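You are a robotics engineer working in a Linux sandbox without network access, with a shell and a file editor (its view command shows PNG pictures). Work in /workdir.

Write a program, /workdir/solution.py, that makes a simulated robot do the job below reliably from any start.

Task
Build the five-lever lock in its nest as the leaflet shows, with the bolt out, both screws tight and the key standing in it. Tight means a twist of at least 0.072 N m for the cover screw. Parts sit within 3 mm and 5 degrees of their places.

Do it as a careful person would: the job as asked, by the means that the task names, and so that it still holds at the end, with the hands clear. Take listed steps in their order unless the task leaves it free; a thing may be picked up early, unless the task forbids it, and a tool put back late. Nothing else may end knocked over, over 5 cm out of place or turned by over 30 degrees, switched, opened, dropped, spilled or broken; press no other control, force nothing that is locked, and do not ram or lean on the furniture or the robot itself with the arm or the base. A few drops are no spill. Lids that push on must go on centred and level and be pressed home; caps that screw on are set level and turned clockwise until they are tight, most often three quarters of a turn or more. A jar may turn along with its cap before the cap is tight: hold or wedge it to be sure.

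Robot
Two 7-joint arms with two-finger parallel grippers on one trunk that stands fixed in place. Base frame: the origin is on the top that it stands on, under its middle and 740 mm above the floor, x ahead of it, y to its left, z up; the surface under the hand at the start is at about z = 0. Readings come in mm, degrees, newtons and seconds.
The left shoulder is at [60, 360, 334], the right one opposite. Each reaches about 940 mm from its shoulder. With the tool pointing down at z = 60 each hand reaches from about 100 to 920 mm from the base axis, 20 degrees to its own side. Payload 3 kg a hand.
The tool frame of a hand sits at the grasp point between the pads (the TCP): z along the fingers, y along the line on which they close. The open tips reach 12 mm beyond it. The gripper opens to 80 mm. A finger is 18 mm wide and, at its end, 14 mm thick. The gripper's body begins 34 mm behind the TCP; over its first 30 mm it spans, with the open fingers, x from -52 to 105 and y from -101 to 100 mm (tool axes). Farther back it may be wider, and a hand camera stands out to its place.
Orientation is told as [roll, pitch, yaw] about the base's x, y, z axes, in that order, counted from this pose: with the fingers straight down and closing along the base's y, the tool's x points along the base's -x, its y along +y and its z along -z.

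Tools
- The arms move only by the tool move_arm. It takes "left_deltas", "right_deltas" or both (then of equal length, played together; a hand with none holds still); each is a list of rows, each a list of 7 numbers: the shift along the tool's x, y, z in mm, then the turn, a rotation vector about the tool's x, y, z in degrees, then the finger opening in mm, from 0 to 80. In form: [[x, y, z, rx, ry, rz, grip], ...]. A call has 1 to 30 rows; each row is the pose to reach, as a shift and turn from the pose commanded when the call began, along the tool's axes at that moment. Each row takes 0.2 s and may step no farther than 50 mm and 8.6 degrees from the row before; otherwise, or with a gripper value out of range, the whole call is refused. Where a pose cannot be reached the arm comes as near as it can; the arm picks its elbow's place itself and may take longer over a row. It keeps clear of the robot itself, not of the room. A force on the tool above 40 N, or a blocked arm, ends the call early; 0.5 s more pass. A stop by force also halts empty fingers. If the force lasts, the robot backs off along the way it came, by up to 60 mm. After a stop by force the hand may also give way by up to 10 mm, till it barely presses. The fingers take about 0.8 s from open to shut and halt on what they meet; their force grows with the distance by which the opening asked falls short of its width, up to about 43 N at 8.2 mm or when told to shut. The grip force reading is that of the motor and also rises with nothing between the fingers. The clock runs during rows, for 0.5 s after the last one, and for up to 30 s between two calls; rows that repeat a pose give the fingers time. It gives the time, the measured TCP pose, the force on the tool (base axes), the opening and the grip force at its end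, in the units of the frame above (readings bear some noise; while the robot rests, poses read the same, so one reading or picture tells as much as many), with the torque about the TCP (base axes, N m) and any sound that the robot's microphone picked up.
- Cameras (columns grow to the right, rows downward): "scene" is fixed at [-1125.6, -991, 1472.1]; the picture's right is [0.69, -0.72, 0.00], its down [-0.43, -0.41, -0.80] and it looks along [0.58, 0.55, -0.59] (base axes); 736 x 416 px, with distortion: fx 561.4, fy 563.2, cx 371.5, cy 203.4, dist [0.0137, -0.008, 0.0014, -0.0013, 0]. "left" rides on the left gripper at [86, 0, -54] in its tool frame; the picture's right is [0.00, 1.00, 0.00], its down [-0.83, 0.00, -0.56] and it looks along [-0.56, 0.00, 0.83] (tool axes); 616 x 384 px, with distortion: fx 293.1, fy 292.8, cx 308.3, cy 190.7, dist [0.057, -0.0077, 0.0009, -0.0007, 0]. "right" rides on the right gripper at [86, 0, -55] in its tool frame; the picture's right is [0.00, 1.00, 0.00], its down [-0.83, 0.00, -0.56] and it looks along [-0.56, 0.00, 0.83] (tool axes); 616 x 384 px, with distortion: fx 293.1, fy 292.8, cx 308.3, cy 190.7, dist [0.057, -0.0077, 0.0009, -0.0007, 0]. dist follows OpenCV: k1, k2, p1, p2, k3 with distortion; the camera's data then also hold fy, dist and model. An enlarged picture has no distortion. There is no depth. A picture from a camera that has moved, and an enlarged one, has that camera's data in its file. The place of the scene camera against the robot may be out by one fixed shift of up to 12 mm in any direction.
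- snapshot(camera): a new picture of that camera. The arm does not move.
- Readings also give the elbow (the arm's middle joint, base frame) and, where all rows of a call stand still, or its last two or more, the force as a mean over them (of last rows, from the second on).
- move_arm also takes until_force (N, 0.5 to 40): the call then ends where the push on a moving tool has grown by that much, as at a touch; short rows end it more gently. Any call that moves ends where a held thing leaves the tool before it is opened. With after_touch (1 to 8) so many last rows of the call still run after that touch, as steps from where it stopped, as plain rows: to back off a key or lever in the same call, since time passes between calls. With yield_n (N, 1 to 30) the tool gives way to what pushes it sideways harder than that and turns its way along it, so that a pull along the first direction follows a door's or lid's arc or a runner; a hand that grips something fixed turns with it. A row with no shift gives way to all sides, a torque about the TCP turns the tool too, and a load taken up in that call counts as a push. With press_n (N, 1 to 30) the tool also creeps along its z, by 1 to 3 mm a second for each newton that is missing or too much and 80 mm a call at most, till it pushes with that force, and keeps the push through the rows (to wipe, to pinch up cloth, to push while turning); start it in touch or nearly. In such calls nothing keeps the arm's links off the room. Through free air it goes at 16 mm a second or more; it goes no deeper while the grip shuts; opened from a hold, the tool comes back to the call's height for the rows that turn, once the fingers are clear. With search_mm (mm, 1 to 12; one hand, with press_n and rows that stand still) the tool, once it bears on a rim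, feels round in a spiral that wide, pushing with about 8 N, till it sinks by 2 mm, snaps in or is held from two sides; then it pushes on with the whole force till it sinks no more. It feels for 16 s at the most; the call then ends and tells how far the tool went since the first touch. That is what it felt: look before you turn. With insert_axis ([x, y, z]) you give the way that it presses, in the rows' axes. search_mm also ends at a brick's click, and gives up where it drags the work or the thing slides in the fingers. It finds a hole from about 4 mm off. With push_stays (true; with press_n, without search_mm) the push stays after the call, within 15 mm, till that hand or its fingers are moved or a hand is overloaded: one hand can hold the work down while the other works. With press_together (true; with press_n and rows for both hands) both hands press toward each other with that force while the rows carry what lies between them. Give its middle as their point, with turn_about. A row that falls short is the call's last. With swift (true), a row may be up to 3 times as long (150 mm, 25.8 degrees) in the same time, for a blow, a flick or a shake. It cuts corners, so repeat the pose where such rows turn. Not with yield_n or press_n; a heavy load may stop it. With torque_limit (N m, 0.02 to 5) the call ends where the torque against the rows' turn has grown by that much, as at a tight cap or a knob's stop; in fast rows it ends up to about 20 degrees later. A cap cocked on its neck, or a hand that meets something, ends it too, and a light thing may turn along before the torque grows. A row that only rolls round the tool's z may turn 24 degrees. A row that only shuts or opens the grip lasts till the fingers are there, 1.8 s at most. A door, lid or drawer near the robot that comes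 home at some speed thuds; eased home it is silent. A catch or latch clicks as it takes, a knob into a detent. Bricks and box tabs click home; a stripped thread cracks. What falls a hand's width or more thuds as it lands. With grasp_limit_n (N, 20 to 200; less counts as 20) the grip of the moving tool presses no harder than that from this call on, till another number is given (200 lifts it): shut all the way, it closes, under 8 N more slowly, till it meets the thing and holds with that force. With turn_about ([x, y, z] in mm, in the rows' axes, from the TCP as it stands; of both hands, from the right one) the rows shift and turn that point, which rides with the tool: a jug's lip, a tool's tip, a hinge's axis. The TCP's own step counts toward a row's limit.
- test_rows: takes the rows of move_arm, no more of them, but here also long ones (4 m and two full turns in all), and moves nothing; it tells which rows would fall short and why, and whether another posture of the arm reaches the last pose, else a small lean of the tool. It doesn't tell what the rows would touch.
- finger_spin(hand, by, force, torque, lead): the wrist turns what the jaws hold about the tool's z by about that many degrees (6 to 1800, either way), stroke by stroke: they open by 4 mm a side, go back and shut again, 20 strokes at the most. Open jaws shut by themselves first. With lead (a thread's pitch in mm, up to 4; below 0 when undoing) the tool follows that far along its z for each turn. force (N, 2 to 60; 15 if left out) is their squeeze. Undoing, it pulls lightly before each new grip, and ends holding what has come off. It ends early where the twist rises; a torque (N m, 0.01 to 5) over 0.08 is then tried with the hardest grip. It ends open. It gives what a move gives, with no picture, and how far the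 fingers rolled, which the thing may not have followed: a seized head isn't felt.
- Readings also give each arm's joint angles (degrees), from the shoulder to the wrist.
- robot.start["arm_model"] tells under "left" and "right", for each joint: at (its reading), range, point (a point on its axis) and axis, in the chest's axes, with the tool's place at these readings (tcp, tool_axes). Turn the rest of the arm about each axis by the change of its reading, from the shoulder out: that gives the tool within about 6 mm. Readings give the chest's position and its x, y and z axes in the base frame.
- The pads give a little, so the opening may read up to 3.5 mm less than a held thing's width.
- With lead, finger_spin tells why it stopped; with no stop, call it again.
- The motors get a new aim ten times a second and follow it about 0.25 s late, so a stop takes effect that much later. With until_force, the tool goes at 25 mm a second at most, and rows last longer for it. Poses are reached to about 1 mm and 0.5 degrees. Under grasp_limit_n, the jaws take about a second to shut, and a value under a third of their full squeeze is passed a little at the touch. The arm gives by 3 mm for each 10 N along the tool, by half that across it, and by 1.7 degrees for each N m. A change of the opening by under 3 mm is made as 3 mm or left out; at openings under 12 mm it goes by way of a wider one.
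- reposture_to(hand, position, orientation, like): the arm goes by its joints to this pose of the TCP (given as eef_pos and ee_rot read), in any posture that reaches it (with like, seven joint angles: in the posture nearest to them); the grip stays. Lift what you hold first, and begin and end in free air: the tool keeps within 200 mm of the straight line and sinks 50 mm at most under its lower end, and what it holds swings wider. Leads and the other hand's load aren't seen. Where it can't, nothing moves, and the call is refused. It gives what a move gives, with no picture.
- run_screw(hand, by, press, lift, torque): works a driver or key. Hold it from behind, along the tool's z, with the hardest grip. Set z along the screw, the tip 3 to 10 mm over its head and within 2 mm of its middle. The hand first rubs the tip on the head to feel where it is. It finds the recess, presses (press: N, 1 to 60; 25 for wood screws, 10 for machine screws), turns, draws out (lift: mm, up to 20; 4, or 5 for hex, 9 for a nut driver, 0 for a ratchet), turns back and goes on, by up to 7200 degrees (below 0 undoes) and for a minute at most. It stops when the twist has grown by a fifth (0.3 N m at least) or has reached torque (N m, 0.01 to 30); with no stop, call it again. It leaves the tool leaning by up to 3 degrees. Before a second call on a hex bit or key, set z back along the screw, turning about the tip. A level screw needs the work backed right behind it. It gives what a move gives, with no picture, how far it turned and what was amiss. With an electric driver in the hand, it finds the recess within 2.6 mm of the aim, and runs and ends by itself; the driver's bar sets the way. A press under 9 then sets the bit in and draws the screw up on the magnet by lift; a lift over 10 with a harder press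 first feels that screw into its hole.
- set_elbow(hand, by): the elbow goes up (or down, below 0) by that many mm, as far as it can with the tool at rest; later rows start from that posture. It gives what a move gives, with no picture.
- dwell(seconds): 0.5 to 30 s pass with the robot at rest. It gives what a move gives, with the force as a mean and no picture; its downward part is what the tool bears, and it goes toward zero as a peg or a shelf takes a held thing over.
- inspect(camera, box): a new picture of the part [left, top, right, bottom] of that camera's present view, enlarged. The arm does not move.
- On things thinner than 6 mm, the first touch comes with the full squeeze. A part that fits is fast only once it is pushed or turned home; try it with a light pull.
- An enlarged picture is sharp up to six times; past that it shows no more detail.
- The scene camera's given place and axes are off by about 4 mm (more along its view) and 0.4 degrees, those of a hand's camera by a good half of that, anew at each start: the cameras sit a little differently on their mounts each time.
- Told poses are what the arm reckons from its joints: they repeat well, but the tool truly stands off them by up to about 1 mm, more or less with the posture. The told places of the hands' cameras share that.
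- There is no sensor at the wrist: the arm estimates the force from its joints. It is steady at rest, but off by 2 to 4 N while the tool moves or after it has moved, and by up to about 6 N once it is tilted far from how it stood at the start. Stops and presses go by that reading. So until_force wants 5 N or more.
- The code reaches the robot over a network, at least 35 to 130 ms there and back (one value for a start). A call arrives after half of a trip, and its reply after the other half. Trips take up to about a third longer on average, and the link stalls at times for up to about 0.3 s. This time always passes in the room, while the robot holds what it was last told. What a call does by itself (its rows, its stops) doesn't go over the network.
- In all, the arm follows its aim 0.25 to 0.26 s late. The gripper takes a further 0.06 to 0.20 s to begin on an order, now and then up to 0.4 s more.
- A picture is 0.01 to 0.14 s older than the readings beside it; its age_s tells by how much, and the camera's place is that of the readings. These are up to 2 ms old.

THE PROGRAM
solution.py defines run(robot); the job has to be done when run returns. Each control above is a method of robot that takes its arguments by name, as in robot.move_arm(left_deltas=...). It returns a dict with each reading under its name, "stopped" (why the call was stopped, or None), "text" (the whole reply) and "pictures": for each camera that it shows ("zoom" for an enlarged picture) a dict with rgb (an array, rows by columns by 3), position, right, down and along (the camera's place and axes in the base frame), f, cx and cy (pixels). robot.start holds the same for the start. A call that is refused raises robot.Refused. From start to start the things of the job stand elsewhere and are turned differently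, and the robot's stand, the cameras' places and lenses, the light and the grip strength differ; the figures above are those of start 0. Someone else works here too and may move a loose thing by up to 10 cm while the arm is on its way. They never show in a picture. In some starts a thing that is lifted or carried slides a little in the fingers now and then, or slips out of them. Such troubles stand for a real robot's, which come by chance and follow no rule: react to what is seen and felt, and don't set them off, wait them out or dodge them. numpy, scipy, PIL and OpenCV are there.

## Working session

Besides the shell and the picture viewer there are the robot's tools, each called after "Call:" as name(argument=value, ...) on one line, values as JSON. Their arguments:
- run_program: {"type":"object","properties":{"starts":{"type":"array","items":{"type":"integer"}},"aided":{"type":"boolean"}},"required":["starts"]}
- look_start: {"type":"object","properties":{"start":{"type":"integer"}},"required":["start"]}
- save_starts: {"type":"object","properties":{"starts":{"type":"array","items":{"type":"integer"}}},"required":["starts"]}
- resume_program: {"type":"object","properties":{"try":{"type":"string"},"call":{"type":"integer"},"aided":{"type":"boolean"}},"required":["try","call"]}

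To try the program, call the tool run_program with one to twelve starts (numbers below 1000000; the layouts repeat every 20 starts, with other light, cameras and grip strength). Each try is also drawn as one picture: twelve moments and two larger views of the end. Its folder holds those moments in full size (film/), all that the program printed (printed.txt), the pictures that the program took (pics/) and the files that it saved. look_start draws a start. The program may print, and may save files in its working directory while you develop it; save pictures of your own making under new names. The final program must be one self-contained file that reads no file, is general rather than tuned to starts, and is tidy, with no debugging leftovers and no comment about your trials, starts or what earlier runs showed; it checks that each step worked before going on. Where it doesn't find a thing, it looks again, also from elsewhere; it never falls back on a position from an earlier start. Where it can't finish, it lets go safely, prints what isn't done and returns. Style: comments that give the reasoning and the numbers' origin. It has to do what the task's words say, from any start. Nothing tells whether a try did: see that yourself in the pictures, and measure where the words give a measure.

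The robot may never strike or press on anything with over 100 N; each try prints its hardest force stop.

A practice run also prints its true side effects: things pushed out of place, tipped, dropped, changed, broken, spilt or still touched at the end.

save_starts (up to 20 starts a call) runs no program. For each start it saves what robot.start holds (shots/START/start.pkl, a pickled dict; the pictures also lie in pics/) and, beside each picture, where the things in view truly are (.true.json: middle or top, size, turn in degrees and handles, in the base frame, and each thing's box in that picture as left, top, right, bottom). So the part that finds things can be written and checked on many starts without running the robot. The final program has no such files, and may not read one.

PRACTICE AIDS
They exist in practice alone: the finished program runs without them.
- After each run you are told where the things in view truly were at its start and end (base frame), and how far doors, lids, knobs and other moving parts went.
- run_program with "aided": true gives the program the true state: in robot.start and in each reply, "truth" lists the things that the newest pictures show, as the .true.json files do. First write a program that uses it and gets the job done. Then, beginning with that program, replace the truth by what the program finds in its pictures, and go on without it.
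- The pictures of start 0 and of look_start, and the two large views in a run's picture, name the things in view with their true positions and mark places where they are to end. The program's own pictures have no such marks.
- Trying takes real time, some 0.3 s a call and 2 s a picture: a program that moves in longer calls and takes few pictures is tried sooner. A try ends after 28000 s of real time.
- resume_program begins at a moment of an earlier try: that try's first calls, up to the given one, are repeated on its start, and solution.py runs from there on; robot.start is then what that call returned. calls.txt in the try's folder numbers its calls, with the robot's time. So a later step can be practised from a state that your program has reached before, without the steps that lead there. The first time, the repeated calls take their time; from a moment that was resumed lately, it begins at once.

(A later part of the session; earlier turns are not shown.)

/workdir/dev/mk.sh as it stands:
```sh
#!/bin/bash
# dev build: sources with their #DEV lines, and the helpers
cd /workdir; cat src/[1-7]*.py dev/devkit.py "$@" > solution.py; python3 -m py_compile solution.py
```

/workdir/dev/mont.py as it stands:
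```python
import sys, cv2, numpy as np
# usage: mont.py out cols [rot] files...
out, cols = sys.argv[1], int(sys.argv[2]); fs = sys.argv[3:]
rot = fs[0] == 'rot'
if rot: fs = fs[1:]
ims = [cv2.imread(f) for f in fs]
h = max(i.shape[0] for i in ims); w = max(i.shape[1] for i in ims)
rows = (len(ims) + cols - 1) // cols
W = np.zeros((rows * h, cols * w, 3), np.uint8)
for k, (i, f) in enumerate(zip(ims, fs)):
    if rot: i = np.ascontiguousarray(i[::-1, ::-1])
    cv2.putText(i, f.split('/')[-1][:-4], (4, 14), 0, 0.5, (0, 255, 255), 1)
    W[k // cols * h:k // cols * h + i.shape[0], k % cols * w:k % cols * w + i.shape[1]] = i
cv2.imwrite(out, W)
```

```bash
cd /workdir && cat src/70_job.py
```

```text
# ----------------------------------------------------------------------------------------------
# The job
# ----------------------------------------------------------------------------------------------

Plan = collections.namedtuple('Plan', 'hand hold sign pitch goal')


class Job(Workplace):
    # -- planning a grasp

    def opening_for(self, plan, part, G):
        """The widest opening that leaves the fingers room at G, and that room."""
        options = []
        for more in (14, 9, 5):
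            opening = max(plan.hold.width + more, 14)
            # Raised a little, since the tips may just touch what the part lies on.
            room = self.room.clearance(plan.hand.body(raised(G, 1.5), opening), part)
            options.append((min(room, 2) + more / 14, opening, room))
        return max(options)[1:]

    def hover(self, part, G):
        """The pose over G at which the fingertips are 20 mm above the part."""
        return raised(G, apply(part.pose, part.shape.points)[:, 2].max() - apply(G, PAD)[:, 2].min() + 20)

    def first_look(self, hand, hover, opening):
        """A pose beside the hover, for a second line of sight."""
        ahead, aside = np.cross(hover[:3, 1], Z), hover[:3, 1]
        poses = [shift(*(step + (0, 0, 15))) @ hover for step in (45 * ahead, 40 * aside, -40 * aside, -35 * ahead, 30 * Z)]
        return min(poses, key=lambda T: hand.strain(T) + max(0, 12 - self.room.clearance(hand.body(T, opening))))

    def entry(self, part, goal):
        """How far above the goal a carried part arrives: 6 mm over all that stands round it."""
        top = RIM if self.in_lock(goal) else 0
        return max(top + 6 - apply(goal, part.shape.points)[:, 2].min(), part.entry + 3 if self.in_lock(goal) else 0)

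    def in_lock(self, goal):
        return np.linalg.norm((goal - self.case.pose)[:2, 3]) < 60

    def plans(self, part, goals):
        """All ways to bring the part to one of the goals in a single grasp, the best first."""
        queue, count = [], itertools.count()
        for (rank, hold), sign, (order, pitch) in itertools.product(enumerate(part.holds), (1, -1), enumerate(part.pitches)):
            if abs((part.pose[:3, :3] @ hold.axis)[2]) > 0.55:
                continue
            G = grasp(part, hold, sign, pitch)
            for goal, hand in itertools.product(goals, self.hands):
                P = goal @ inv(part.pose) @ G
                if P[2, 2] > -0.5:
                    continue
                cost = 1.5 * rank + 0.3 * order + hand.strain(G) + hand.strain(P) + self.failures[part, hand, rank, sign]
                cost += abs(hand.polar(G)[3] - hand.polar(P)[3]) / 200 + apart(hand.aim, G)[0] / 1000
                if cost < math.inf:
                    heapq.heappush(queue, (cost, next(count), False, Plan(hand, hold, sign, pitch, goal), G, P))
        while queue:  # clearance takes time to work out, so it is added only to the plans that come up
            cost, _, complete, plan, G, P = heapq.heappop(queue)
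            if complete:
                log('  plan', part.name, plan.hand.side, 'hold', plan.hold.point, 'pitch', plan.pitch, 'yaw', round(heading(G @ DOWN)), '->', round(heading(P @ DOWN)), 'cost %.1f' % cost, 'room %.1f %.1f' % (self.opening_for(plan, part, G)[1], self.room_at_goal(plan, part, P)))  #DEV
                yield plan, G, P
                continue
            rooms = self.opening_for(plan, part, G)[1], self.room_at_goal(plan, part, P)
            if min(rooms) > 0.3:
                cost += sum(max(0, 3 - room) for room in rooms)
                heapq.heappush(queue, (cost, next(count), True, plan, G, P))

    def room_at_goal(self, plan, part, P):
        return self.room.clearance(plan.hand.body(raised(P, 0.5), plan.hold.width + 5, loaded=False), part)

    def plan(self, part, goals):
        """The best plan that the controller agrees with."""
        for plan, G, P in itertools.islice(self.plans(part, goals), 24):
            hand, opening = plan.hand, self.opening_for(plan, part, G)[0]
            hover, arrival = self.hover(part, G), raised(P, self.entry(part, plan.goal))
            carry = hand.arc_way(hover, arrival, 0, 80)
            if self.reaches(hand, [self.first_look(hand, hover, opening), hover, G, *carry, P], opening):
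                return plan
        return None

    def free_goals(self, part):
        """The part lying in any direction on the nearest clear patch of the bench."""
        ring = np.array([(x, y, 30) for r in (0.5, 1) for x, y in arc(0, 0, r * (part.shape.ball[1] + 25), n=16)])
        places = [np.array([x, y, 0.0]) for x in range(160, 461, 30) for y in range(-330, 331, 30)]
        place = max(places, key=lambda place: min(self.room.clearance(padded(place + ring * (1, 1, k), 0), part) - 30 * k for k in (0.1, 1))
                    + self.patch_room(part, place + ring) - np.linalg.norm(place - part.middle()) / 30)
        return [frame(place) @ turn(rz=a) @ shift(*-apply(part.rests[0], part.shape.ball[0])[:2]) @ part.rests[0] for a in range(0, 360, 30)]

    def patch_room(self, part, points):
        return min(30, *(shape.distance(apply(inv(T), points * (1, 1, 0.03))).min() for shape, T in self.room.screens(part)))

    # -- moving a part

    def pick(self, part, plan):
        hand, hold = plan.hand, plan.hold

        def aim():
            G = grasp(part, hold, plan.sign, plan.pitch)
            opening, room = self.opening_for(plan, part, G)
            if room < 0 or hand.strain(G) == math.inf:
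                raise Trouble('the %s needs another grasp' % part.name)
            return G, opening

        G, opening = aim()
        self.travel(hand, self.first_look(hand, self.hover(part, G), opening), opening)
        part.sure = False
        fit = self.closer(hand, part, [part.pose], 14, (3, 3, 1.5, 1.5, 1.5, 5), 180 if part in self.screws else 10)
        if fit is None or fit.quality < SEEN:
            raise Trouble('the %s is not where it was' % part.name)
        turned = apart(part.pose, part.tidied(fit.pose))[1] > 20
        part.pose = part.tidied(fit.pose)
        if turned:
            part.sure = True
            raise Trouble('the %s lies another way round' % part.name)
        hand.go(self.hover(part, aim()[0]))
        if not self.stereo(hand, part, fit):
            raise Trouble('the %s is not where it was' % part.name)
        G, opening = aim()
        hover = self.hover(part, G)
        hand.move(hover, openings=opening)
        hand.settle(raised(G, min(12, hover[2, 3] - G[2, 3] - 18)), 0.5)
        part.sure = False
        short = hand.lower(G[2, 3], 3)
        if short > 2:
            raise Trouble('the fingers met something above the %s' % part.name)
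        if hand.reply['stopped']:
            hand.rise(0.5)
        # Shutting centres the part and squares it to the pads.
        held = inv(hand.pose) @ part.pose
        point, axis = apply(held, hold.point), held[:3, :3] @ hold.axis * plan.sign
        square = frame(point * (1, 0, 1), Rotation.align_vectors([Y], [axis])[0].as_matrix()) @ frame(-point)
        hand.grip(0, grasp_limit_n=part.squeeze)
        show(hand, '  grip short %.1f off %s' % (short, (inv(G) @ hand.pose)[:3, 3]))  #DEV
        if not -3.5 < hand.gap - hold.width < 1.5 or hand.gap < 1:
            raise Trouble('the fingers did not shut on the %s' % part.name)
        hand.part, hand.held, hand.grip_width = part, square @ held, hand.gap
        hand.rise(hover[2, 3] - G[2, 3] - 5, 10)

    def measure(self, hand, hold):
        """See how the part sits in the fingers now."""
        part, shape = hand.part, hand.part.shape
        view = hand.look(apply(hand.pose @ hand.held, shape.points), 6)
        guess, screens = view.tool @ hand.held, self.room.screens(part)
        point = apply(guess, hold.point)
        sight = (point - view.eye[:3, 3]) / np.linalg.norm(point - view.eye[:3, 3])
        about = frame(point, np.c_[np.cross(view.tool[:3, 1], sight), view.tool[:3, 1], sight])
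        # One picture tells distance poorly, so that is kept from before the grasp unless the part has slid.
        fit = refine([view], shape, guess, (1, 0.5, 0.1, 1.5, 3, 1.5), screens=screens, about=about)
        guesses = [about @ shift(z=dz) @ turn(ry=a) @ inv(about) @ guess for dz in (0, -4, 4) for a in (0, -4, 4, -8, 8, -14, 14, -22, 22)]
        peaks = scan(view, shape, guesses, 8, max(part.cell / 3, 1 / view.scale(point)), 4, plane=about)
        slid = best(refine([view], shape, T, (2, 0.5, 3, 2, 5, 2), screens=screens, about=about) for _, T in peaks)
        if slid.quality > fit.quality + 0.06:
            fit = slid
        keep(view, part.name + ' held', fit, screens, 'change %s slid q %.2f %s' % (to_six(inv(about) @ fit.pose @ inv(guess) @ about), slid.quality, to_six(inv(about) @ slid.pose @ inv(guess) @ about)))  #DEV
        if fit.quality < 0.4:
            raise Trouble('the %s is not seen in the fingers' % part.name)
        hand.held = inv(view.tool) @ fit.pose

    def refit_case(self, hand):
        """The arm's error differs between postures by up to 1 mm, so the case is measured in the one at hand."""
        view = hand.look(apply(self.case.pose, CASE.points), 4)
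        screens = self.room.screens(self.case, self.nest, hand.part)
        if hand.part:
            screens.append((hand.part.shape, view.tool @ hand.held))
        guesses = [T for _, T in scan(view, CASE, [self.case.pose], 5, 0.7, 2)] + [self.case.pose]
        fit = best(refine([view], CASE, T, (1, 1, 0.6, 0.2, 0.2, 0.5), (1.2, 0.8, 0.5, 0.35, 0.3), screens) for T in guesses)
        keep(view, 'case', fit, screens, 'change %s' % to_six(inv(self.case.pose) @ fit.pose))  #DEV
        change = fit.pose @ inv(self.case.pose) if fit.quality > 0.4 else np.eye(4)
        for thing in (self.case, self.nest, *self.done):
            thing.pose = change @ thing.pose
        return change, view

    def put(self, part, plan):
        hand, goal = plan.hand, plan.goal
        self.travel(hand, raised(goal @ inv(hand.held), self.entry(part, goal)))
        in_lock = self.in_lock(goal)
        for attempt in range(3):
            self.measure(hand, plan.hold)
            if in_lock:
                goal = self.refit_case(hand)[0] @ goal
            goal = part.nearest_goal(goal, hand.pose @ hand.held)
            P = goal @ inv(hand.held)
            arrival = raised(P, self.entry(part, goal))
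            if self.room_at_goal(plan, part, P) < -1.5:
                raise Trouble('the %s has slid too far in the fingers' % part.name)
            hand.go(arrival, 10)
            hand.settle(raised(P, part.entry if in_lock else 4), 0.35)
            depth = part.let_go if part.let_go and in_lock else -1
            short = hand.lower(P[2, 3] + depth) + min(depth, 0)
            log('  put', part.name, 'short %.1f' % short, 'rel', to_six(inv(goal) @ hand.pose @ hand.held), hand.reply['stopped'])  #DEV
            for _ in range(3):
                if short > 1.3 and in_lock:
                    hand.feel_in()
                    before, short = short, hand.pose[2, 3] - P[2, 3] - max(depth, 0)
                    log('  felt short %.1f' % short, 'rel', to_six(inv(goal) @ hand.pose @ hand.held))  #DEV
                    if short > before - 1:
                        break
            if short <= 1.3 or attempt == 2 or not in_lock:
                break
            hand.go(raised(hand.aim, arrival[2, 3] - hand.aim[2, 3]), 5)
        self.release(hand, apply(hand.pose @ hand.held, part.shape.points)[:, 2].max() - apply(hand.pose, PAD)[:, 2].min() + 25)

    def release(self, hand, rise):
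        part, hand.part = hand.part, None
        part.pose, part.sure = hand.pose @ hand.held, False
        hand.grip(max(hand.gap + 6, 14))
        hand.rise(rise, 10)

    def confirm(self, hand, part):
        """Look whether the part that was just let go lies in its place."""
        view = self.refit_case(hand)[1] if part.shape.ball[1] > 30 else None
        if view is None:
            self.refit_case(hand)
            view = hand.look(apply(part.pose, part.shape.points), 8)
        screens, goal = self.room.screens(part), part.resting(self.case.pose)
        fit = best(refine([view], part.shape, T, (1, 1, 1, 1.5, 1.5, 2), screens=screens) for T in (goal, raised(goal, 2.5), part.pose))
        keep(view, part.name + ' placed', fit, screens, 'off %s' % to_six(inv(goal) @ fit.pose))  #DEV
        if fit.quality < SEEN or not part.matches(view, fit.pose):
            return False
        part.pose = fit.pose
        return part.is_home(self.case.pose)

    def shift_aside(self, part):
        plan = self.plan(part, self.free_goals(part))
        if plan is None:
            raise Trouble('no hand can grasp the %s' % part.name)
        self.carry(part, plan)
        part.sure = True

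    def carry(self, part, plan):
        rank = next(i for i, hold in enumerate(part.holds) if hold is plan.hold)
        self.failures[part, plan.hand, rank, plan.sign] += 0.7  # so that a repeated try varies the grasp
        self.pick(part, plan)
        self.put(part, plan)

    def recover(self):
        """Get the hands empty and clear after a mishap."""
        for hand in self.hands:
            try:
                if hand.part:
                    part = hand.part
                    self.travel(hand, raised(part.pose @ inv(hand.held), 35))
                    hand.lower((part.pose @ inv(hand.held))[2, 3] - 3, 4)
            except Trouble as trouble:
                print(trouble)
            if hand.part:
                self.release(hand, 40)
            elif hand.pose[2, 3] < 110:
                if hand.opening < hand.gap + 2:
                    hand.grip(max(hand.gap + 6, 14))
                hand.move(raised(hand.aim, 45), 10)

    def build_in(self, part):
        for attempt in range(8):
            try:
                if not part.sure:
                    self.locate(part)
                    if part.is_home(self.case.pose):
                        return
                burden = self.lying_on(part)
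                if burden:
                    self.locate(burden)
                    self.shift_aside(burden)
                plan = self.plan(part, part.goals(self.case.pose))
                if plan is None:
                    self.shift_aside(part)
                    continue
                self.carry(part, plan)
                if self.confirm(plan.hand, part):
                    return
                print('the %s does not look seated' % part.name)
            except Trouble as trouble:
                print(trouble)
                self.recover()
                if part.pose is None:
                    break
        raise Trouble('the %s could not be put in' % part.name)

    def lying_on(self, part):
        """A screw that lies on this part, if there is one."""
        for screw in self.screws:
            if screw is not part and screw.pose is not None and screw not in self.done:
                below = apply(inv(part.pose), [np.r_[screw.middle()[:2], part.pose[2, 3] + 1]])
                if part.shape.distance(below)[0] < 1:
                    return screw
        return None

    # -- the screws

    def head_view(self, hand, screw):
        """Fit the head of a standing screw; return its height above the cover and the picture."""
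        hole = self.case.pose @ screw.hole
        view = hand.look([apply(hole, (0, 0, 4))], 12)
        screens = self.room.screens(*self.screws)
        fit = best(refine([view], HEAD, raised(hole, z), (0.3, 0.3, 1.5, 1, 1, 0.1), (0.8, 0.5, 0.35, 0.3), screens) for z in np.arange(0, 7.1, 1.0))
        keep(view, 'head', fit, screens, 'off %s' % to_six(inv(hole) @ fit.pose))  #DEV
        if fit.quality < SEEN:
            screw.sure = False
            raise Trouble('%s is not seen in its hole' % screw.name)
        screw.pose = fit.pose
        return (inv(hole) @ fit.pose)[2, 3], view

    def tighten(self, screw):
        """Turn a standing screw home with the fingers."""
        hole = self.case.pose @ screw.hole
        options = []
        for hand, yaw, swing in itertools.product(self.hands, range(-180, 180, 15), (120, 72)):
            poses = [tool_pose(apply(hole, (0, 0, 13.4)), yaw=yaw - a) for a in np.linspace(0, swing, 6)]
            twists = [hand.polar(T)[3] for T in poses]
            if np.ptp(twists) < 180:
                cost = max(map(hand.strain, poses)) + (120 - swing) / 20 + abs(np.mean(twists) + 45) / 200 + apart(hand.aim, poses[0])[0] / 500
                options.append((cost, hand, poses, swing))
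        for cost, hand, poses, swing in sorted(options, key=lambda option: option[0]):
            if (cost < math.inf and all(self.room.clearance(hand.body(raised(T, 6), 18), screw) > 5 for T in poses)
                    and self.reaches(hand, [raised(poses[0], 35), *poses], 18)):
                break
        else:
            raise Trouble('no hand can turn %s' % screw.name)
        yaw = heading(poses[0] @ DOWN)
        log('  tighten', hand.side, 'yaw', yaw, 'swing', swing, 'cost', cost)  #DEV
        above = raised(poses[0], 35)
        self.travel(hand, above, 18)
        hand.settle(above, 0.6)
        self.refit_case(hand)
        height, view = self.head_view(hand, screw)
        stalls = 0
        while stalls < 3:
            # M5 has a pitch of 0.8 mm.
            turning = np.clip(height / 0.8 * 360 + 120, 0, 960)
            self.strokes(hand, screw, yaw, swing, math.ceil(turning / swing), 20)
            if height * 450 < 900:
                self.strokes(hand, screw, yaw, swing, 1, 200)
            hand.settle(above, 0.6)
            before, (height, view) = height, self.head_view(hand, screw)
            if height < 1.2:
                self.strokes(hand, screw, yaw, 45, 1, 200)
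                hand.settle(above, 0.6)
                first = self.recess(view, screw)
                height, view = self.head_view(hand, screw)
                likeness = cv2.matchTemplate(self.recess(view, screw), first[12:-12, 12:-12], cv2.TM_CCOEFF_NORMED).max()
                log('  likeness %.2f' % likeness)  #DEV
                keep_image('recess', np.hstack([first, self.recess(view, screw)]))  #DEV
                if likeness > 0.9:
                    return
            stalls += height > before - 0.5
        raise Trouble('%s does not go in' % screw.name)

    def strokes(self, hand, screw, yaw, swing, count, squeeze):
        """Shut on the head, turn clockwise, open and turn back, so many times."""
        hole = self.case.pose @ screw.hole
        start = tool_pose(np.r_[apply(screw.pose, (0, 0, 1.5))[:2], hole[2, 3] + 13.4], yaw=yaw)
        hand.settle(raised(start, 6), 0.3)
        hand.settle(start, 0.3)
        n = math.ceil(swing / 24)
        for _ in range(count):
            start = hand.aim
            turned = [start @ turn(rz=swing * i / n) @ shift(z=0.4 * i / n) for i in range(1, n + 1)]
            done = hand.play([start, *turned, turned[-1]], 0, grasp_limit_n=squeeze)
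            gap = hand.gap
            show(hand, '  stroke')  #DEV
            hand.play([hand.aim, *turned[-2::-1], start], 18)
            if not done or not 5.5 < gap < 10.5:
                hand.rise(35)
                raise Trouble('the fingers lost the head of %s' % screw.name)

    @staticmethod
    def recess(view, screw):
        """The top of the head as seen from straight above, 10 px a mm."""
        x, y = np.mgrid[-4.2:4.21:0.1, -4.2:4.21:0.1]
        return view.colours(view.project(apply(screw.pose, (0, 0, 4.2)) + np.dstack([x, y, 0 * x]))).mean(2)

    # -- all of it

    def run(self):
        self.done, self.failures = [], collections.Counter()
        self.survey()
        for part in self.parts:
            log('=====', part.name, 't', self.left.robot_time())  #DEV
            checkpoint(self, part.name)  #DEV
            self.build_in(part)
            if part in self.screws:
                self.tighten(part)
            self.done.append(part)
            print('the %s is in' % part.name)


def run(robot):
    job = Job(robot)
    try:
        job.run()
    except Trouble as trouble:
        print(trouble)
        job.recover()
        print('not done:', ', '.join(part.name for part in job.parts if part not in job.done))
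    for hand in job.hands:
        job.park(hand)
```

```bash
cd /workdir && dev/mk.sh
```

```text
(no output)
```

Call:
run_program(starts=[3])

```text
start 3: the program ran to its end; ended at 201 s after 110 calls; force stops 0; side effects: none; picture: runs/038_start3/film.png
truly, at the start (base frame, mm): deadbolt middle [382.0, -194.0, 9.0], turned -128.0 degrees; red-dot lever middle [310.0, 298.0, 13.0], turned 2.0 degrees; green-dot lever middle [310.0, 468.0, 13.0], turned -3.0 degrees; white-dot lever middle [310.0, 241.0, 13.0], turned 1.0 degrees; blue-dot lever middle [310.0, 413.0, 13.0], turned -1.0 degrees; black-dot lever middle [310.0, 354.0, 13.0], turned 3.0 degrees; keyhole curtain middle [323.0, -31.0, 9.0], turned -118.0 degrees; lock cover middle [172.0, -69.0, 7.0], turned -131.0 degrees; lever key middle [266.0, -273.0, 41.0], turned -90.0 degrees; cover screw middle [205.0, 99.0, 4.0], turned -148.0 degrees; cover screw middle [292.0, -64.0, 4.0], turned 162.0 degrees; leaflet middle [536.0, 337.0, 133.0], turned -87.0 degrees; yellow screwdriver middle [577.0, -5.0, 15.0], turned -90.0 degrees; stock carton middle [650.0, -340.0, 45.0], turned -95.0 degrees; lock case middle [303.0, 98.0, 20.0], turned -90.0 degrees
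truly, at the end (base frame, mm): deadbolt middle [314.0, 114.0, 20.0], turned -90.0 degrees; red-dot lever middle [459.0, 31.0, 1.0], turned 0.0 degrees; green-dot lever middle [310.0, 468.0, 13.0], turned -3.0 degrees; white-dot lever middle [310.0, 241.0, 13.0], turned 1.0 degrees; blue-dot lever middle [310.0, 413.0, 13.0], turned -1.0 degrees; black-dot lever middle [310.0, 354.0, 13.0], turned 3.0 degrees; keyhole curtain middle [323.0, -31.0, 9.0], turned -118.0 degrees; lock cover middle [172.0, -69.0, 7.0], turned -131.0 degrees; lever key middle [266.0, -273.0, 41.0], turned -90.0 degrees; cover screw middle [205.0, 99.0, 4.0], turned -148.0 degrees; cover screw middle [292.0, -64.0, 4.0], turned 162.0 degrees; brass padlock middle [303.0, -618.0, 9.0], turned -82.0 degrees; leaflet middle [536.0, 337.0, 133.0], turned -87.0 degrees; key packet middle [413.0, -625.0, 9.0], turned -96.0 degrees; white box inner wall middle [353.0, -766.0, 2.0], turned to -0.0 degrees (shut 90.0, open 0.0); white box wall top middle [353.0, -795.0, 2.0], turned to -0.0 degrees (shut 90.0, open 0.0)
truly, parts that move: white box inner wall turns from 90 (shut) to 0 (open) degrees: -0 at the start, -0 to -0 on the way, -0 at the end; white box wall top turns from 90 (shut) to 0 (open) degrees: -0 at the start, -0 to -0 on the way, -0 at the end
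the bolt does not look seated
no hand can grasp the red lever
no hand can grasp the red lever
no hand can grasp the red lever
no hand can grasp the red lever
no hand can grasp the red lever
no hand can grasp the red lever
no hand can grasp the red lever
the red lever could not be put in
not done: red lever, green lever, white lever, blue lever, black lever, curtain, cover, screw 1, screw 2, key
```

```bash
cd /workdir && ls runs/038_start3 && cut -c1-330 runs/038_start3/log.txt
```

```text
001_case.jpg
001_case.pkl
002_key.jpg
002_key.pkl
003_key.jpg
003_key.pkl
004_screw_1.jpg
004_screw_1.pkl
005_screw_2.jpg
005_screw_2.pkl
006_panorama.jpg
006_panorama.pkl
007_panorama.jpg
007_panorama.pkl
008_bolt.jpg
008_bolt.pkl
009_bolt_stereo.jpg
009_bolt_stereo.pkl
010_bolt_held.jpg
010_bolt_held.pkl
011_case.jpg
011_case.pkl
012_case.jpg
012_case.pkl
013_bolt_placed.jpg
013_bolt_placed.pkl
014_round_bolt.jpg
014_round_bolt.pkl
015_bolt.jpg
015_bolt.pkl
016_bolt_stereo.jpg
016_bolt_stereo.pkl
017_bolt.jpg
017_bolt.pkl
018_bolt_stereo.jpg
018_bolt_stereo.pkl
019_bolt_held.jpg
019_bolt_held.pkl
020_case.jpg
020_case.pkl
021_case.jpg
021_case.pkl
022_bolt_placed.jpg
022_bolt_placed.pkl
023_red_lever.jpg
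023_red_lever.pkl
024_red_lever_stereo.jpg
024_red_lever_stereo.pkl
025_red_lever_held.jpg
025_red_lever_held.pkl
calls.txt
film
film.png
log.txt
pics
printed.txt
solution.py
   7.7 calibrate left [-1.55 -0.33 -1.1   0.08  0.12 -0.06] q 0.99
   9.6 calibrate right [ 1.5  -0.66  0.13 -0.14 -0.01  0.18] q 0.99
   9.6   survey leaflet [533.67 336.98   1.18  -0.05   1.71   2.59] merit 1.60 q 1.00
   9.6   survey carton [ 652.1  -342.88   -4.18   -0.5    -0.26   84.77] merit 1.57 q 0.96
   9.6   survey nest [301.14  99.39   3.27  -0.1    0.07 -90.07] merit 1.38 q 0.67
   9.6    001_case q 0.95 [300.78  98.98   0.88   0.03   0.07 -89.98] score 0.69
   9.6   survey rack [305.63 352.94   0.19  -0.1    0.09 -89.98] merit 1.35 q 0.80
   9.6   survey red lever [330.45 293.06  13.78   0.14   0.09   2.09] merit 1.44 q 0.84
   9.6   survey green lever [330.43 461.71  13.67   0.16   0.15  -3.04] merit 1.44 q 0.84
   9.6   survey white lever [330.49 235.76  14.6    0.16   0.07   1.28] merit 1.41 q 0.83
   9.6   survey blue lever [330.48 405.67  13.91   0.28   0.05  -0.83] merit 1.47 q 0.83
   9.6   survey black lever [330.44 350.28  13.7    0.17   0.08   2.79] merit 1.47 q 0.87
   9.6   survey cover [ 172.64  -69.56    0.25    0.26   -0.16 -131.43] merit 1.61 q 0.93
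   9.6   survey key block [ 263.02 -247.93   -0.44   -0.2     0.17   89.68] merit 1.27 q 0.74
   9.6    002_key q 0.29 [ 265.31 -218.09    2.47   -0.32    0.11   86.11] score 0.10
   9.6    003_key q 0.79 [ 264.77 -273.75    2.44    0.05   -0.1   -90.2 ] score 0.38
   9.6   survey screwdriver [ 570.71 -106.99    6.53  -66.28   67.48   69.92] merit 1.03 q 0.55
   9.6   survey bolt [ 381.51 -196.15   -1.83    0.24   -0.57 -128.77] merit 1.50 q 0.96
   9.6   survey curtain [ 321.63  -31.18   -0.33    0.     -0.02 -118.46] merit 1.16 q 0.65
   9.6   spots 0.28(204,100) 0.29(296,-68)
   9.6    004_screw_1 q 0.54 [296.03 -67.11   4.48   9.55  76.59 -12.01] score 0.32
   9.6   spots 0.28(204,100)
   9.6    005_screw_2 q 0.44 [206.08 102.12   4.47 -21.    74.98  26.38] score 0.29
   9.6 ===== bolt t 9.6
   9.6 cpu 16
   9.6   plan bolt right hold (-39.35, 0, 12) pitch 20 yaw -39 -> 0 cost 0.4 room 6.1 7.0
  31.6    008_bolt q 0.96 [ 381.03 -195.01   -0.69   -0.15   -0.07 -128.52] score 0.68
  32.8    009_bolt_stereo q 0.91 [ 381.03 -194.97   -0.2     0.04    0.03 -128.56] flat
  38.1   grip short -0.2 off [-0.11 -0.48  0.21] right [ 406.4 -165.5   19. ] miss [-0.28 -0.4  -0.16] F [-1.0, -0.9, 0.3] gap 35.8 29.0 q [ 21  22   6 146  39  26  28] []
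  44.0    010_bolt_held q 0.90 [312.6  112.83  38.78  -0.31  -0.1  -90.15] change [-0.14  0.27  0.02  0.64  0.03 -0.23] slid q 0.88 [-0.11  0.02  0.68  1.46 -0.37 -0.17]
  44.0    011_case q 0.92 [302.45  97.78   0.32  -0.17  -0.03 -90.17] change [ 1.21  1.67 -0.56 -0.06 -0.19 -0.18]
  51.2    ! right [315.8 151.8  50.3] miss [ 0.46 -0.23 21.25] F [-1.7, -0.1, -2.1] gap 35.8 29.0 q [ 46  36  14 113  13  43  47] ["stopped in row 5 (right hand): the force on the tool changed by as much as was asked; the commanded pose now lies on the row's line, as far along as the tool go"]
  51.2   put bolt short 19.6 rel [ 0.07  0.07 19.9  -0.05 -0.16  0.16] stopped in row 5 (right hand): the force on the tool changed by as much as was asked; the commanded pose now lies on the row's line, as far along as the tool got
  67.5    ! right [316.9 145.4  29.7] miss [  1.1  -6.4 -20.6] F [-1.4, 0.3, -2.5] gap 35.8 29.0 q [ 46  38  14 114  14  41  48] ['the right tool went since the first touch: [1.1, -6.8, -0.3]', 'stopped in row 3 (right hand): it sank and bears again, or is held from two sides; the commanded pose is now the measured one']
  67.5    felt right [316.9 145.4  29.7] miss [0. 0. 0.] F [-1.4, 0.3, -2.5] gap 35.8 29.0 q [ 46  38  14 114  14  41  48] ['the right tool went since the first touch: [1.1, -6.8, -0.3]', 'stopped in row 3 (right hand): it sank and bears again, or is held from two sides; the commanded pose is now the measured one']
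  67.5   felt short -1.0 rel [ 6.52 -0.17 -0.39 -0.06 -0.63 -1.86]
  70.2    012_case q 0.87 [302.49  98.22   0.33  -0.08  -0.06 -90.58] change [-0.44  0.04  0.02  0.08  0.04 -0.41]
  70.2    013_bolt_placed q 0.90 [314.74 106.61  10.92  -0.04  -0.19 -91.29] off [ 6.4   0.16 -0.4   0.11 -0.05 -0.72]
  70.2 >> the bolt does not look seated
  73.2    015_bolt q 0.92 [314.89 106.53   9.88  -0.02  -0.07 -91.16] score 0.76
  76.0    016_bolt_stereo q 0.91 [314.71 106.49  10.38   0.18   0.11 -91.21] flat
  76.0   plan bolt right hold (-39.35, 0, 12) pitch 20 yaw 179 -> 179 cost 0.2 room 7.1 7.0
  83.6    017_bolt q 0.95 [313.55 106.53  10.45   0.11   0.   -91.21] score 0.61
  84.8    018_bolt_stereo q 0.88 [313.53 106.61  10.23   0.07  -0.18 -91.18] flat
  90.4   grip short -0.4 off [ 0.08 -0.1   0.44] right [313.1 146.1  29.2] miss [ 0.22  0.09 -0.08] F [-0.6, 0.3, 2.0] gap 35.8 28.7 q [ 42  36  22 120 -66  33 -60] []
  93.3    019_bolt_held q 0.87 [314.77 114.31  38.54   0.27   0.96 -90.68] change [ 0.47 -0.26 -1.09  0.85 -0.4  -0.36] slid q 0.87 [ 0.47 -0.26 -1.09  0.85 -0.4  -0.36]
  93.3    020_case q 0.87 [301.56  98.39   0.24  -0.12  -0.02 -90.57] change [-0.16 -0.93 -0.09 -0.05  0.    0.  ]
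 102.8    ! right [311.6 151.8  29.3] miss [ 0.86 -0.4   1.99] F [-0.1, -0.4, 0.1] gap 35.8 28.5 q [ 43  37  22 119 -66  34 -61] ["stopped in row 13 (right hand): the force on the tool changed by as much as was asked; the commanded pose now lies on the row's line, as far along as the tool g"]
 102.8   put bolt short 1.1 rel [ 0.38  0.37  0.36  0.03  0.14 -0.02] stopped in row 13 (right hand): the force on the tool changed by as much as was asked; the commanded pose now lies on the row's line, as far along as the tool got
 105.7    021_case q 0.90 [301.07  98.46   0.1   -0.14  -0.   -90.21] change [-0.06 -0.49 -0.14 -0.03 -0.01  0.37]
 105.7    022_bolt_placed q 0.91 [312.83 113.3   10.43   0.85  -0.11 -90.47] off [ 0.03 -0.31 -0.62  0.7   0.57 -0.27]
 105.7 >> the bolt is in
 105.7 ===== red lever t 105.7
 105.7 cpu 24
 105.7   plan red lever right hold (-47, 0, 1) pitch 20 yaw -178 -> -180 cost 2.9 room 4.8 0.3
 114.2    023_red_lever q 0.91 [332.01 292.48  12.9    0.22  -0.38   1.66] score 0.73
 115.4    024_red_lever_stereo q 0.87 [331.75 293.1   11.6   -0.05   0.42   1.94] flat
 122.4   grip short -0.1 off [ 0.35  0.19 -0.04] right [286.9 291.4  24.5] miss [-0.76  0.49 -0.06] F [0.4, 0.8, 2.1] gap 23.0 29.2 q [ 53  53  25  92 -58  46 -70] []
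 128.0    025_red_lever_held q 0.95 [483.46  26.     7.41  -0.14  -0.81   1.58] change [ 1.47 -0.03 -1.99 -0.8   1.18 -1.48] slid q 0.95 [ 1.47 -0.03 -1.99 -0.8   1.18 -1.48]
 133.2    ! right [436.1  25.   14.9] miss [-0.36  0.57  4.61] F [-2.4, -0.4, 0.7] gap 22.9 28.3 q [ 30  34  13 126 -75  21 -68] ["stopped in row 3 (right hand): the force on the tool changed by as much as was asked; the commanded pose now lies on the row's line, as far along as the tool go"]
 133.2   put red lever short 3.5 rel [ 0.17  0.67  3.42 -0.29  0.05  0.21] stopped in row 3 (right hand): the force on the tool changed by as much as was asked; the commanded pose now lies on the row's line, as far along as the tool got
 135.7 >> no hand can grasp the red lever
 149.7 >> no hand can grasp the red lever
 163.5 >> no hand can grasp the red lever
 163.5 >> no hand can grasp the red lever
 163.5 >> no hand can grasp the red lever
 163.5 >> no hand can grasp the red lever
 163.5 >> no hand can grasp the red lever
 163.5 >> the red lever could not be put in
 163.5 >> not done: red lever, green lever, white lever, blue lever, black lever, curtain, cover, screw 1, screw 2, key
 198.0    ! right [ 492.4 -483.   316. ] miss [-3.21 -0.9  -1.57] F [0.0, 0.5, 0.5] gap 79.9 0.0 q [-12 -13  -2 135  -6  63 -47] []
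```

```bash
cd /workdir && grep -l -i lever dev/e*.py; cat dev/e11.py | head -40; cat dev/xlib.py; cat dev/lib.py
```

```text
dev/e11.py
dev/e12.py

def rel(h, goal, held, tag):
    print(tag, 't', h.reply['time_s'], 'rel', to_six(inv(goal) @ h.pose @ held), 'F', h.force, 'gap', h.gap, h.reply['stopped'])
def run(robot):
    st = load_state('bolt3'); R = thaw(robot, st['R']); L = thaw(robot, st['L']); case = st['case']; bolt = st['bolt']
    inside = [(BOLT, inv(case) @ bolt)]
    for i, (name, y) in enumerate((('red', 298), ('green', 468), ('white', 241), ('blue', 413), ('black', 354))):
        shape = LEVERS[name]
        T = shift(333, y - 4, 12) 
        G = grasp(-47, 0, -0.6, 2, 0, 20)
        over(L, raised(T @ G, 30), z=80, opening=40)
        T = spot(L, shape, T, 10, (-6, -3, 0, 3, 6), name=name)
        L.settle(T @ G, within=0.5)
        L.grip(0); show(L, 'grip')
        held = inv(L.pose) @ T
        L.move(raised(L.aim, 35), pace=15)
        held = in_hand(L, shape, held, 'lifted')
        goal = case @ shift(*PIVOT, FLOOR + 3 + 2 * i) @ turn(rz=1.5)
        over(L, raised(goal @ inv(held), 34 - goal[2, 3] + 2), z=60)
        held = in_hand(L, shape, held, 'above')
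        view = L.look(apply(case, OPEN_CASE.points), 5)
        scr = [(shape, view.tool @ held)] + [(s, case @ P) for s, P in inside]
        f = refine([view], OPEN_CASE, case, (1, 1, .5, .2, .2, .5), screens=scr); keep(view, 'case', [(OPEN_CASE, f.pose, (0, 255, 0), scr)])
        print('case change', to_six(inv(case) @ f.pose), f.quality); case = f.pose
        goal = case @ shift(*PIVOT, FLOOR + 3 + 2 * i) @ turn(rz=1.5)
        L.settle(raised(goal @ inv(held), 32 - goal[2, 3]), within=0.5); rel(L, goal, held, 'ready')
        L.move(raised(L.aim, 2.5 - (32 - goal[2, 3])), pace=3, until_force=6); rel(L, goal, held, 'touch')
        held = in_hand(L, shape, held, 'down')
        L.grip(L.gap + 4); show(L, 'open'); L.move(raised(L.aim, 45), pace=15)
        view = L.look(apply(goal, shape.points), 8)
        f = refine([view], shape, goal, (1, 1, 1, 1, 1, 2), screens=[(OPEN_CASE, case)]); keep(view, 'placed', [(shape, f.pose, (0, 255, 0), [(OPEN_CASE, case)])])
        print('==', name, 'in case', to_six(inv(case) @ f.pose), f.quality)
        inside.append((shape, inv(case) @ f.pose))
    over(L, tool_pose((350, 400, 330)))
    save_state('levers3', R=freeze(R), L=freeze(L), case=case, inside=[P for s, P in inside])

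PAD = np.array([(-8.8, -5.7), (-8.8, 8.4), (-6.9, 11.3), (0, 12), (6.9, 11.3), (8.8, 8.4), (8.8, -5.7)])
def grasp(x, y, floor, top, yaw, pitch=0.0):
    """Tool pose whose pads reach down to floor, with their part under top centred on (x, y)."""
    T = tool_pose((0, 0, 0), pitch=pitch)
    g = np.mgrid[-8.8:8.8:23j, -5.7:11.5:23j].reshape(2, -1).T
    P = apply(T, np.c_[g[:, 0], 0 * g[:, 0], g[:, 1]])
    low = apply(T, np.c_[PAD[:, 0], 0 * PAD[:, 0], PAD[:, 1]])[:, 2].min()
    mid = P[P[:, 2] - low < top - floor, 0].mean()
    return shift(x, y, floor - low) @ turn(rz=yaw) @ shift(x=-mid) @ T

def over(h, T, z=140, **kw):
    a = raised(h.aim, max(0, z - h.aim[2, 3])); b = raised(T, max(0, z - T[2, 3]))
    ok = h.move(a, b, T, **kw)
    if not ok: show(h, 'OVER FAILED')
    return ok

def spot(h, shape, T, radius=10, angles=(0,), screens=(), name=None, spread=ON_BENCH, margin=None):
    view = h.look(apply(T, shape.points), radius if margin is None else margin)
    fit = find_lying(view, shape, spun(T, angles), radius, screens=screens, spread=spread)
    print(' spot', name, to_six(fit.pose), 'q %.2f n %d' % (fit.quality, fit.count))
    keep(view, name, [(shape, fit.pose)])
    return fit.pose

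def in_hand(h, shape, held, name, spread=(1, 1, 1, 2, 2, 2), about=None):
    view = h.look(apply(h.pose @ held, shape.points), 5)
    fit = refine([view], shape, view.tool @ held, spread, about=view.tool if about is None else view.tool @ about)
    new = inv(view.tool) @ fit.pose
    print(' held', name, 'change (tool axes)', to_six(new @ inv(held)), 'q %.2f n %d' % (fit.quality, fit.count))
    keep(view, name, [(shape, fit.pose)])
    return new
import sys,glob,pickle,os,time,json
for f in sorted(glob.glob('/workdir/src/[123]*.py')): exec(compile(open(f).read(),f,'exec'))
def loadp(f): return pickle.load(open(f,'rb'))
def overlay(view, items, S=2):
    im=cv2.resize(view.rgb[...,::-1],None,fx=S,fy=S,interpolation=cv2.INTER_CUBIC)
    for it in items:
        shape,T=it[:2]; col=it[2] if len(it)>2 else (0,255,0)
        k=view.visible(shape,T, it[3] if len(it)>3 else ())
        for u,v in view.project(apply(T,shape.points[k])):
            cv2.circle(im,(int(round(((u+.5)*S-.5)*16)),int(round(((v+.5)*S-.5)*16))),14,col,-1,cv2.LINE_AA,4)
    return im
def stack(ims, cols, out):
    h=max(i.shape[0] for i in ims); w=max(i.shape[1] for i in ims); rows=(len(ims)+cols-1)//cols
    W=np.zeros((rows*h,cols*w,3),np.uint8)
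    for k,i in enumerate(ims): W[k//cols*h:k//cols*h+i.shape[0],k%cols*w:k%cols*w+i.shape[1]]=i
    cv2.imwrite(out,W)
np.set_printoptions(precision=2,suppress=True,linewidth=160)

def loadv(f):
    d=loadp(f); p=d['pic']
    if 'png' in p: p['rgb']=cv2.imdecode(p['png'],1)
    v=View(p,d['eye'],[(jaws_shape(d['gap']),d['tool'])]); v.tool,v.gap,v.poses=d['tool'],d['gap'],d['poses']
    return v
def truth_of(s):
    out={}
    for f in sorted(glob.glob(f'/workdir/shots/{s%20}/pics/*.true.json')):
        tr=json.load(open(f)); tr=tr if isinstance(tr,list) else tr.get('things',tr)
        for t in tr: out[(t['name'],tuple(t['centre']))]=t
    return list(out.values())

def pano(tiles, full):
    """offline stand-in for Hand.panorama"""
    f=2*full.focal; c=(full.centre+.5)*2-.5; size=full.size*2
    rgb=cv2.resize(full.rgb,tuple(size),interpolation=cv2.INTER_CUBIC)
    for t in tiles:
        k=f/t.focal; M=np.array([[k,0,c[0]-k*t.centre[0]],[0,k,c[1]-k*t.centre[1]]])
        cv2.warpAffine(t.rgb,M,tuple(size),rgb,cv2.INTER_LINEAR,cv2.BORDER_TRANSPARENT)
    v=View(dict(rgb=rgb,f=f,cx=c[0],cy=c[1]),full.eye,full.screens); v.tool,v.gap=full.tool,full.gap
    return v
def survey_of(s):
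    fs=sorted(glob.glob(f'/workdir/runs/037_start{s}/0*.pkl')); V=[loadv(f) for f in fs]
    return V[0],V[1],pano(V[3:7],V[2]),pano(V[8:12],V[7])
```

View /workdir/runs/038_start3/022_bolt_placed.jpg

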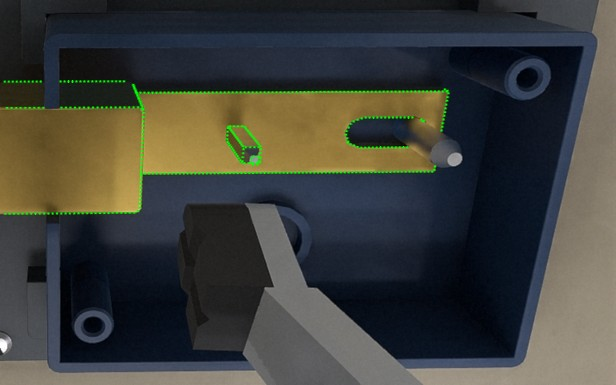

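```bash
cd /workdir && head -c 1500 runs/038_start3/calls.txt; echo; awk '{print $3}' runs/038_start3/calls.txt | sort | uniq -c | sort -rn | head; ls runs/038_start3/pics | wc -l; ls -l --time-style=full-iso runs/038_start3/*.jpg | awk '{print $7,$9}' | cut -c1-8,19-; ls runs/038_start3/pics | head -30
```

```text
1 1.4 s move_arm
2 2.7 s move_arm
3 3.9 s move_arm
4 3.9 s inspect
5 6.1 s move_arm
6 6.1 s inspect
7 7.7 s move_arm
8 7.8 s inspect
9 7.8 s inspect
10 9.6 s move_arm
11 9.7 s inspect
12 9.7 s inspect
13 10.0 s inspect
14 10.0 s inspect
15 10.1 s inspect
16 10.2 s inspect
17 10.3 s inspect
18 10.3 s inspect
19 10.4 s inspect
20 10.5 s inspect
21 12.4 s inspect
22 18.8 s inspect
23 19.0 s inspect
24 23.9 s inspect
25 24.5 s inspect
26 28.2 s move_arm
27 28.3 s test_rows
28 31.6 s move_arm
29 31.6 s inspect
30 32.8 s move_arm
31 32.8 s inspect
32 34.1 s move_arm
33 35.0 s move_arm
34 36.6 s move_arm
35 38.1 s move_arm
36 39.3 s move_arm
37 44.0 s move_arm
38 44.1 s inspect
39 44.7 s inspect
40 45.7 s move_arm
41 46.4 s move_arm
42 47.2 s move_arm
43 47.9 s move_arm
44 48.7 s move_arm
45 49.5 s move_arm
46 51.2 s move_arm
47 67.5 s move_arm
48 68.8 s move_arm
49 70.2 s move_arm
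50 70.3 s inspect
51 71.0 s test_rows
52 73.2 s move_arm
53 73.3 s inspect
54 74.2 s inspect
55 76.0 s move_arm
56 76.0 s inspect
57 77.0 s test_rows
58 81.7 s move_arm
59 83.6 s move_arm
60 83.7 s inspect
61 84.8 s move_arm
62 84.8 s inspect
63 86.5 s move_arm
64 87.5 s move_arm
65 89.0 s move_arm
66 90.4 s move_arm
67 91.7 s move_arm
68 93.3 s move_arm
69 93.3 s inspect
70 93.9 s inspect
71 94.8 s move_arm
72 95.6 s move_arm
73 96.3 s move_arm
74 97.1 s move_arm
75 97.8 s move_arm
76 98.6 s move_arm
77 99.3 s move_arm
78 102.8 s move_arm
79 104.3 s move_arm
80 105.7 s move_arm
81 105.7 s inspect
82 112.
    110 s
76
14:57:19 runs/038_start3/001_case.jpg
14:57:29 runs/038_start3/002_key.jpg
14:57:29 runs/038_start3/003_key.jpg
14:57:37 runs/038_start3/004_screw_1.jpg
14:57:38 runs/038_start3/005_screw_2.jpg
14:57:38 runs/038_start3/006_panorama.jpg
14:57:38 runs/038_start3/007_panorama.jpg
14:57:43 runs/038_start3/008_bolt.jpg
14:57:45 runs/038_start3/009_bolt_stereo.jpg
14:57:57 runs/038_start3/010_bolt_held.jpg
14:57:59 runs/038_start3/011_case.jpg
14:58:27 runs/038_start3/012_case.jpg
14:58:27 runs/038_start3/013_bolt_placed.jpg
14:58:29 runs/038_start3/014_round_bolt.jpg
14:58:32 runs/038_start3/015_bolt.jpg
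14:58:34 runs/038_start3/016_bolt_stereo.jpg
14:58:40 runs/038_start3/017_bolt.jpg
14:58:42 runs/038_start3/018_bolt_stereo.jpg
14:58:50 runs/038_start3/019_bolt_held.jpg
14:58:51 runs/038_start3/020_case.jpg
14:59:02 runs/038_start3/021_case.jpg
14:59:02 runs/038_start3/022_bolt_placed.jpg
14:59:13 runs/038_start3/023_red_lever.jpg
14:59:15 runs/038_start3/024_red_lever_stereo.jpg
14:59:26 runs/038_start3/025_red_lever_held.jpg
000_left.json
000_left.png
000_right.json
000_right.png
000_scene.json
000_scene.png
004_zoom.json
004_zoom.png
007_zoom.json
007_zoom.png
009_zoom.json
009_zoom.png
010_zoom.json
010_zoom.png
012_zoom.json
012_zoom.png
013_zoom.json
013_zoom.png
014_zoom.json
014_zoom.png
015_zoom.json
015_zoom.png
016_zoom.json
016_zoom.png
017_zoom.json
017_zoom.png
018_zoom.json
018_zoom.png
019_zoom.json
019_zoom.png
```

```bash
cd /workdir && python3 dev/mont.py /tmp/m.png 2 runs/038_start3/023_red_lever.jpg runs/038_start3/024_red_lever_stereo.jpg runs/038_start3/025_red_lever_held.jpg runs/038_start3/010_bolt_held.jpg
```

```text
(no output)
```

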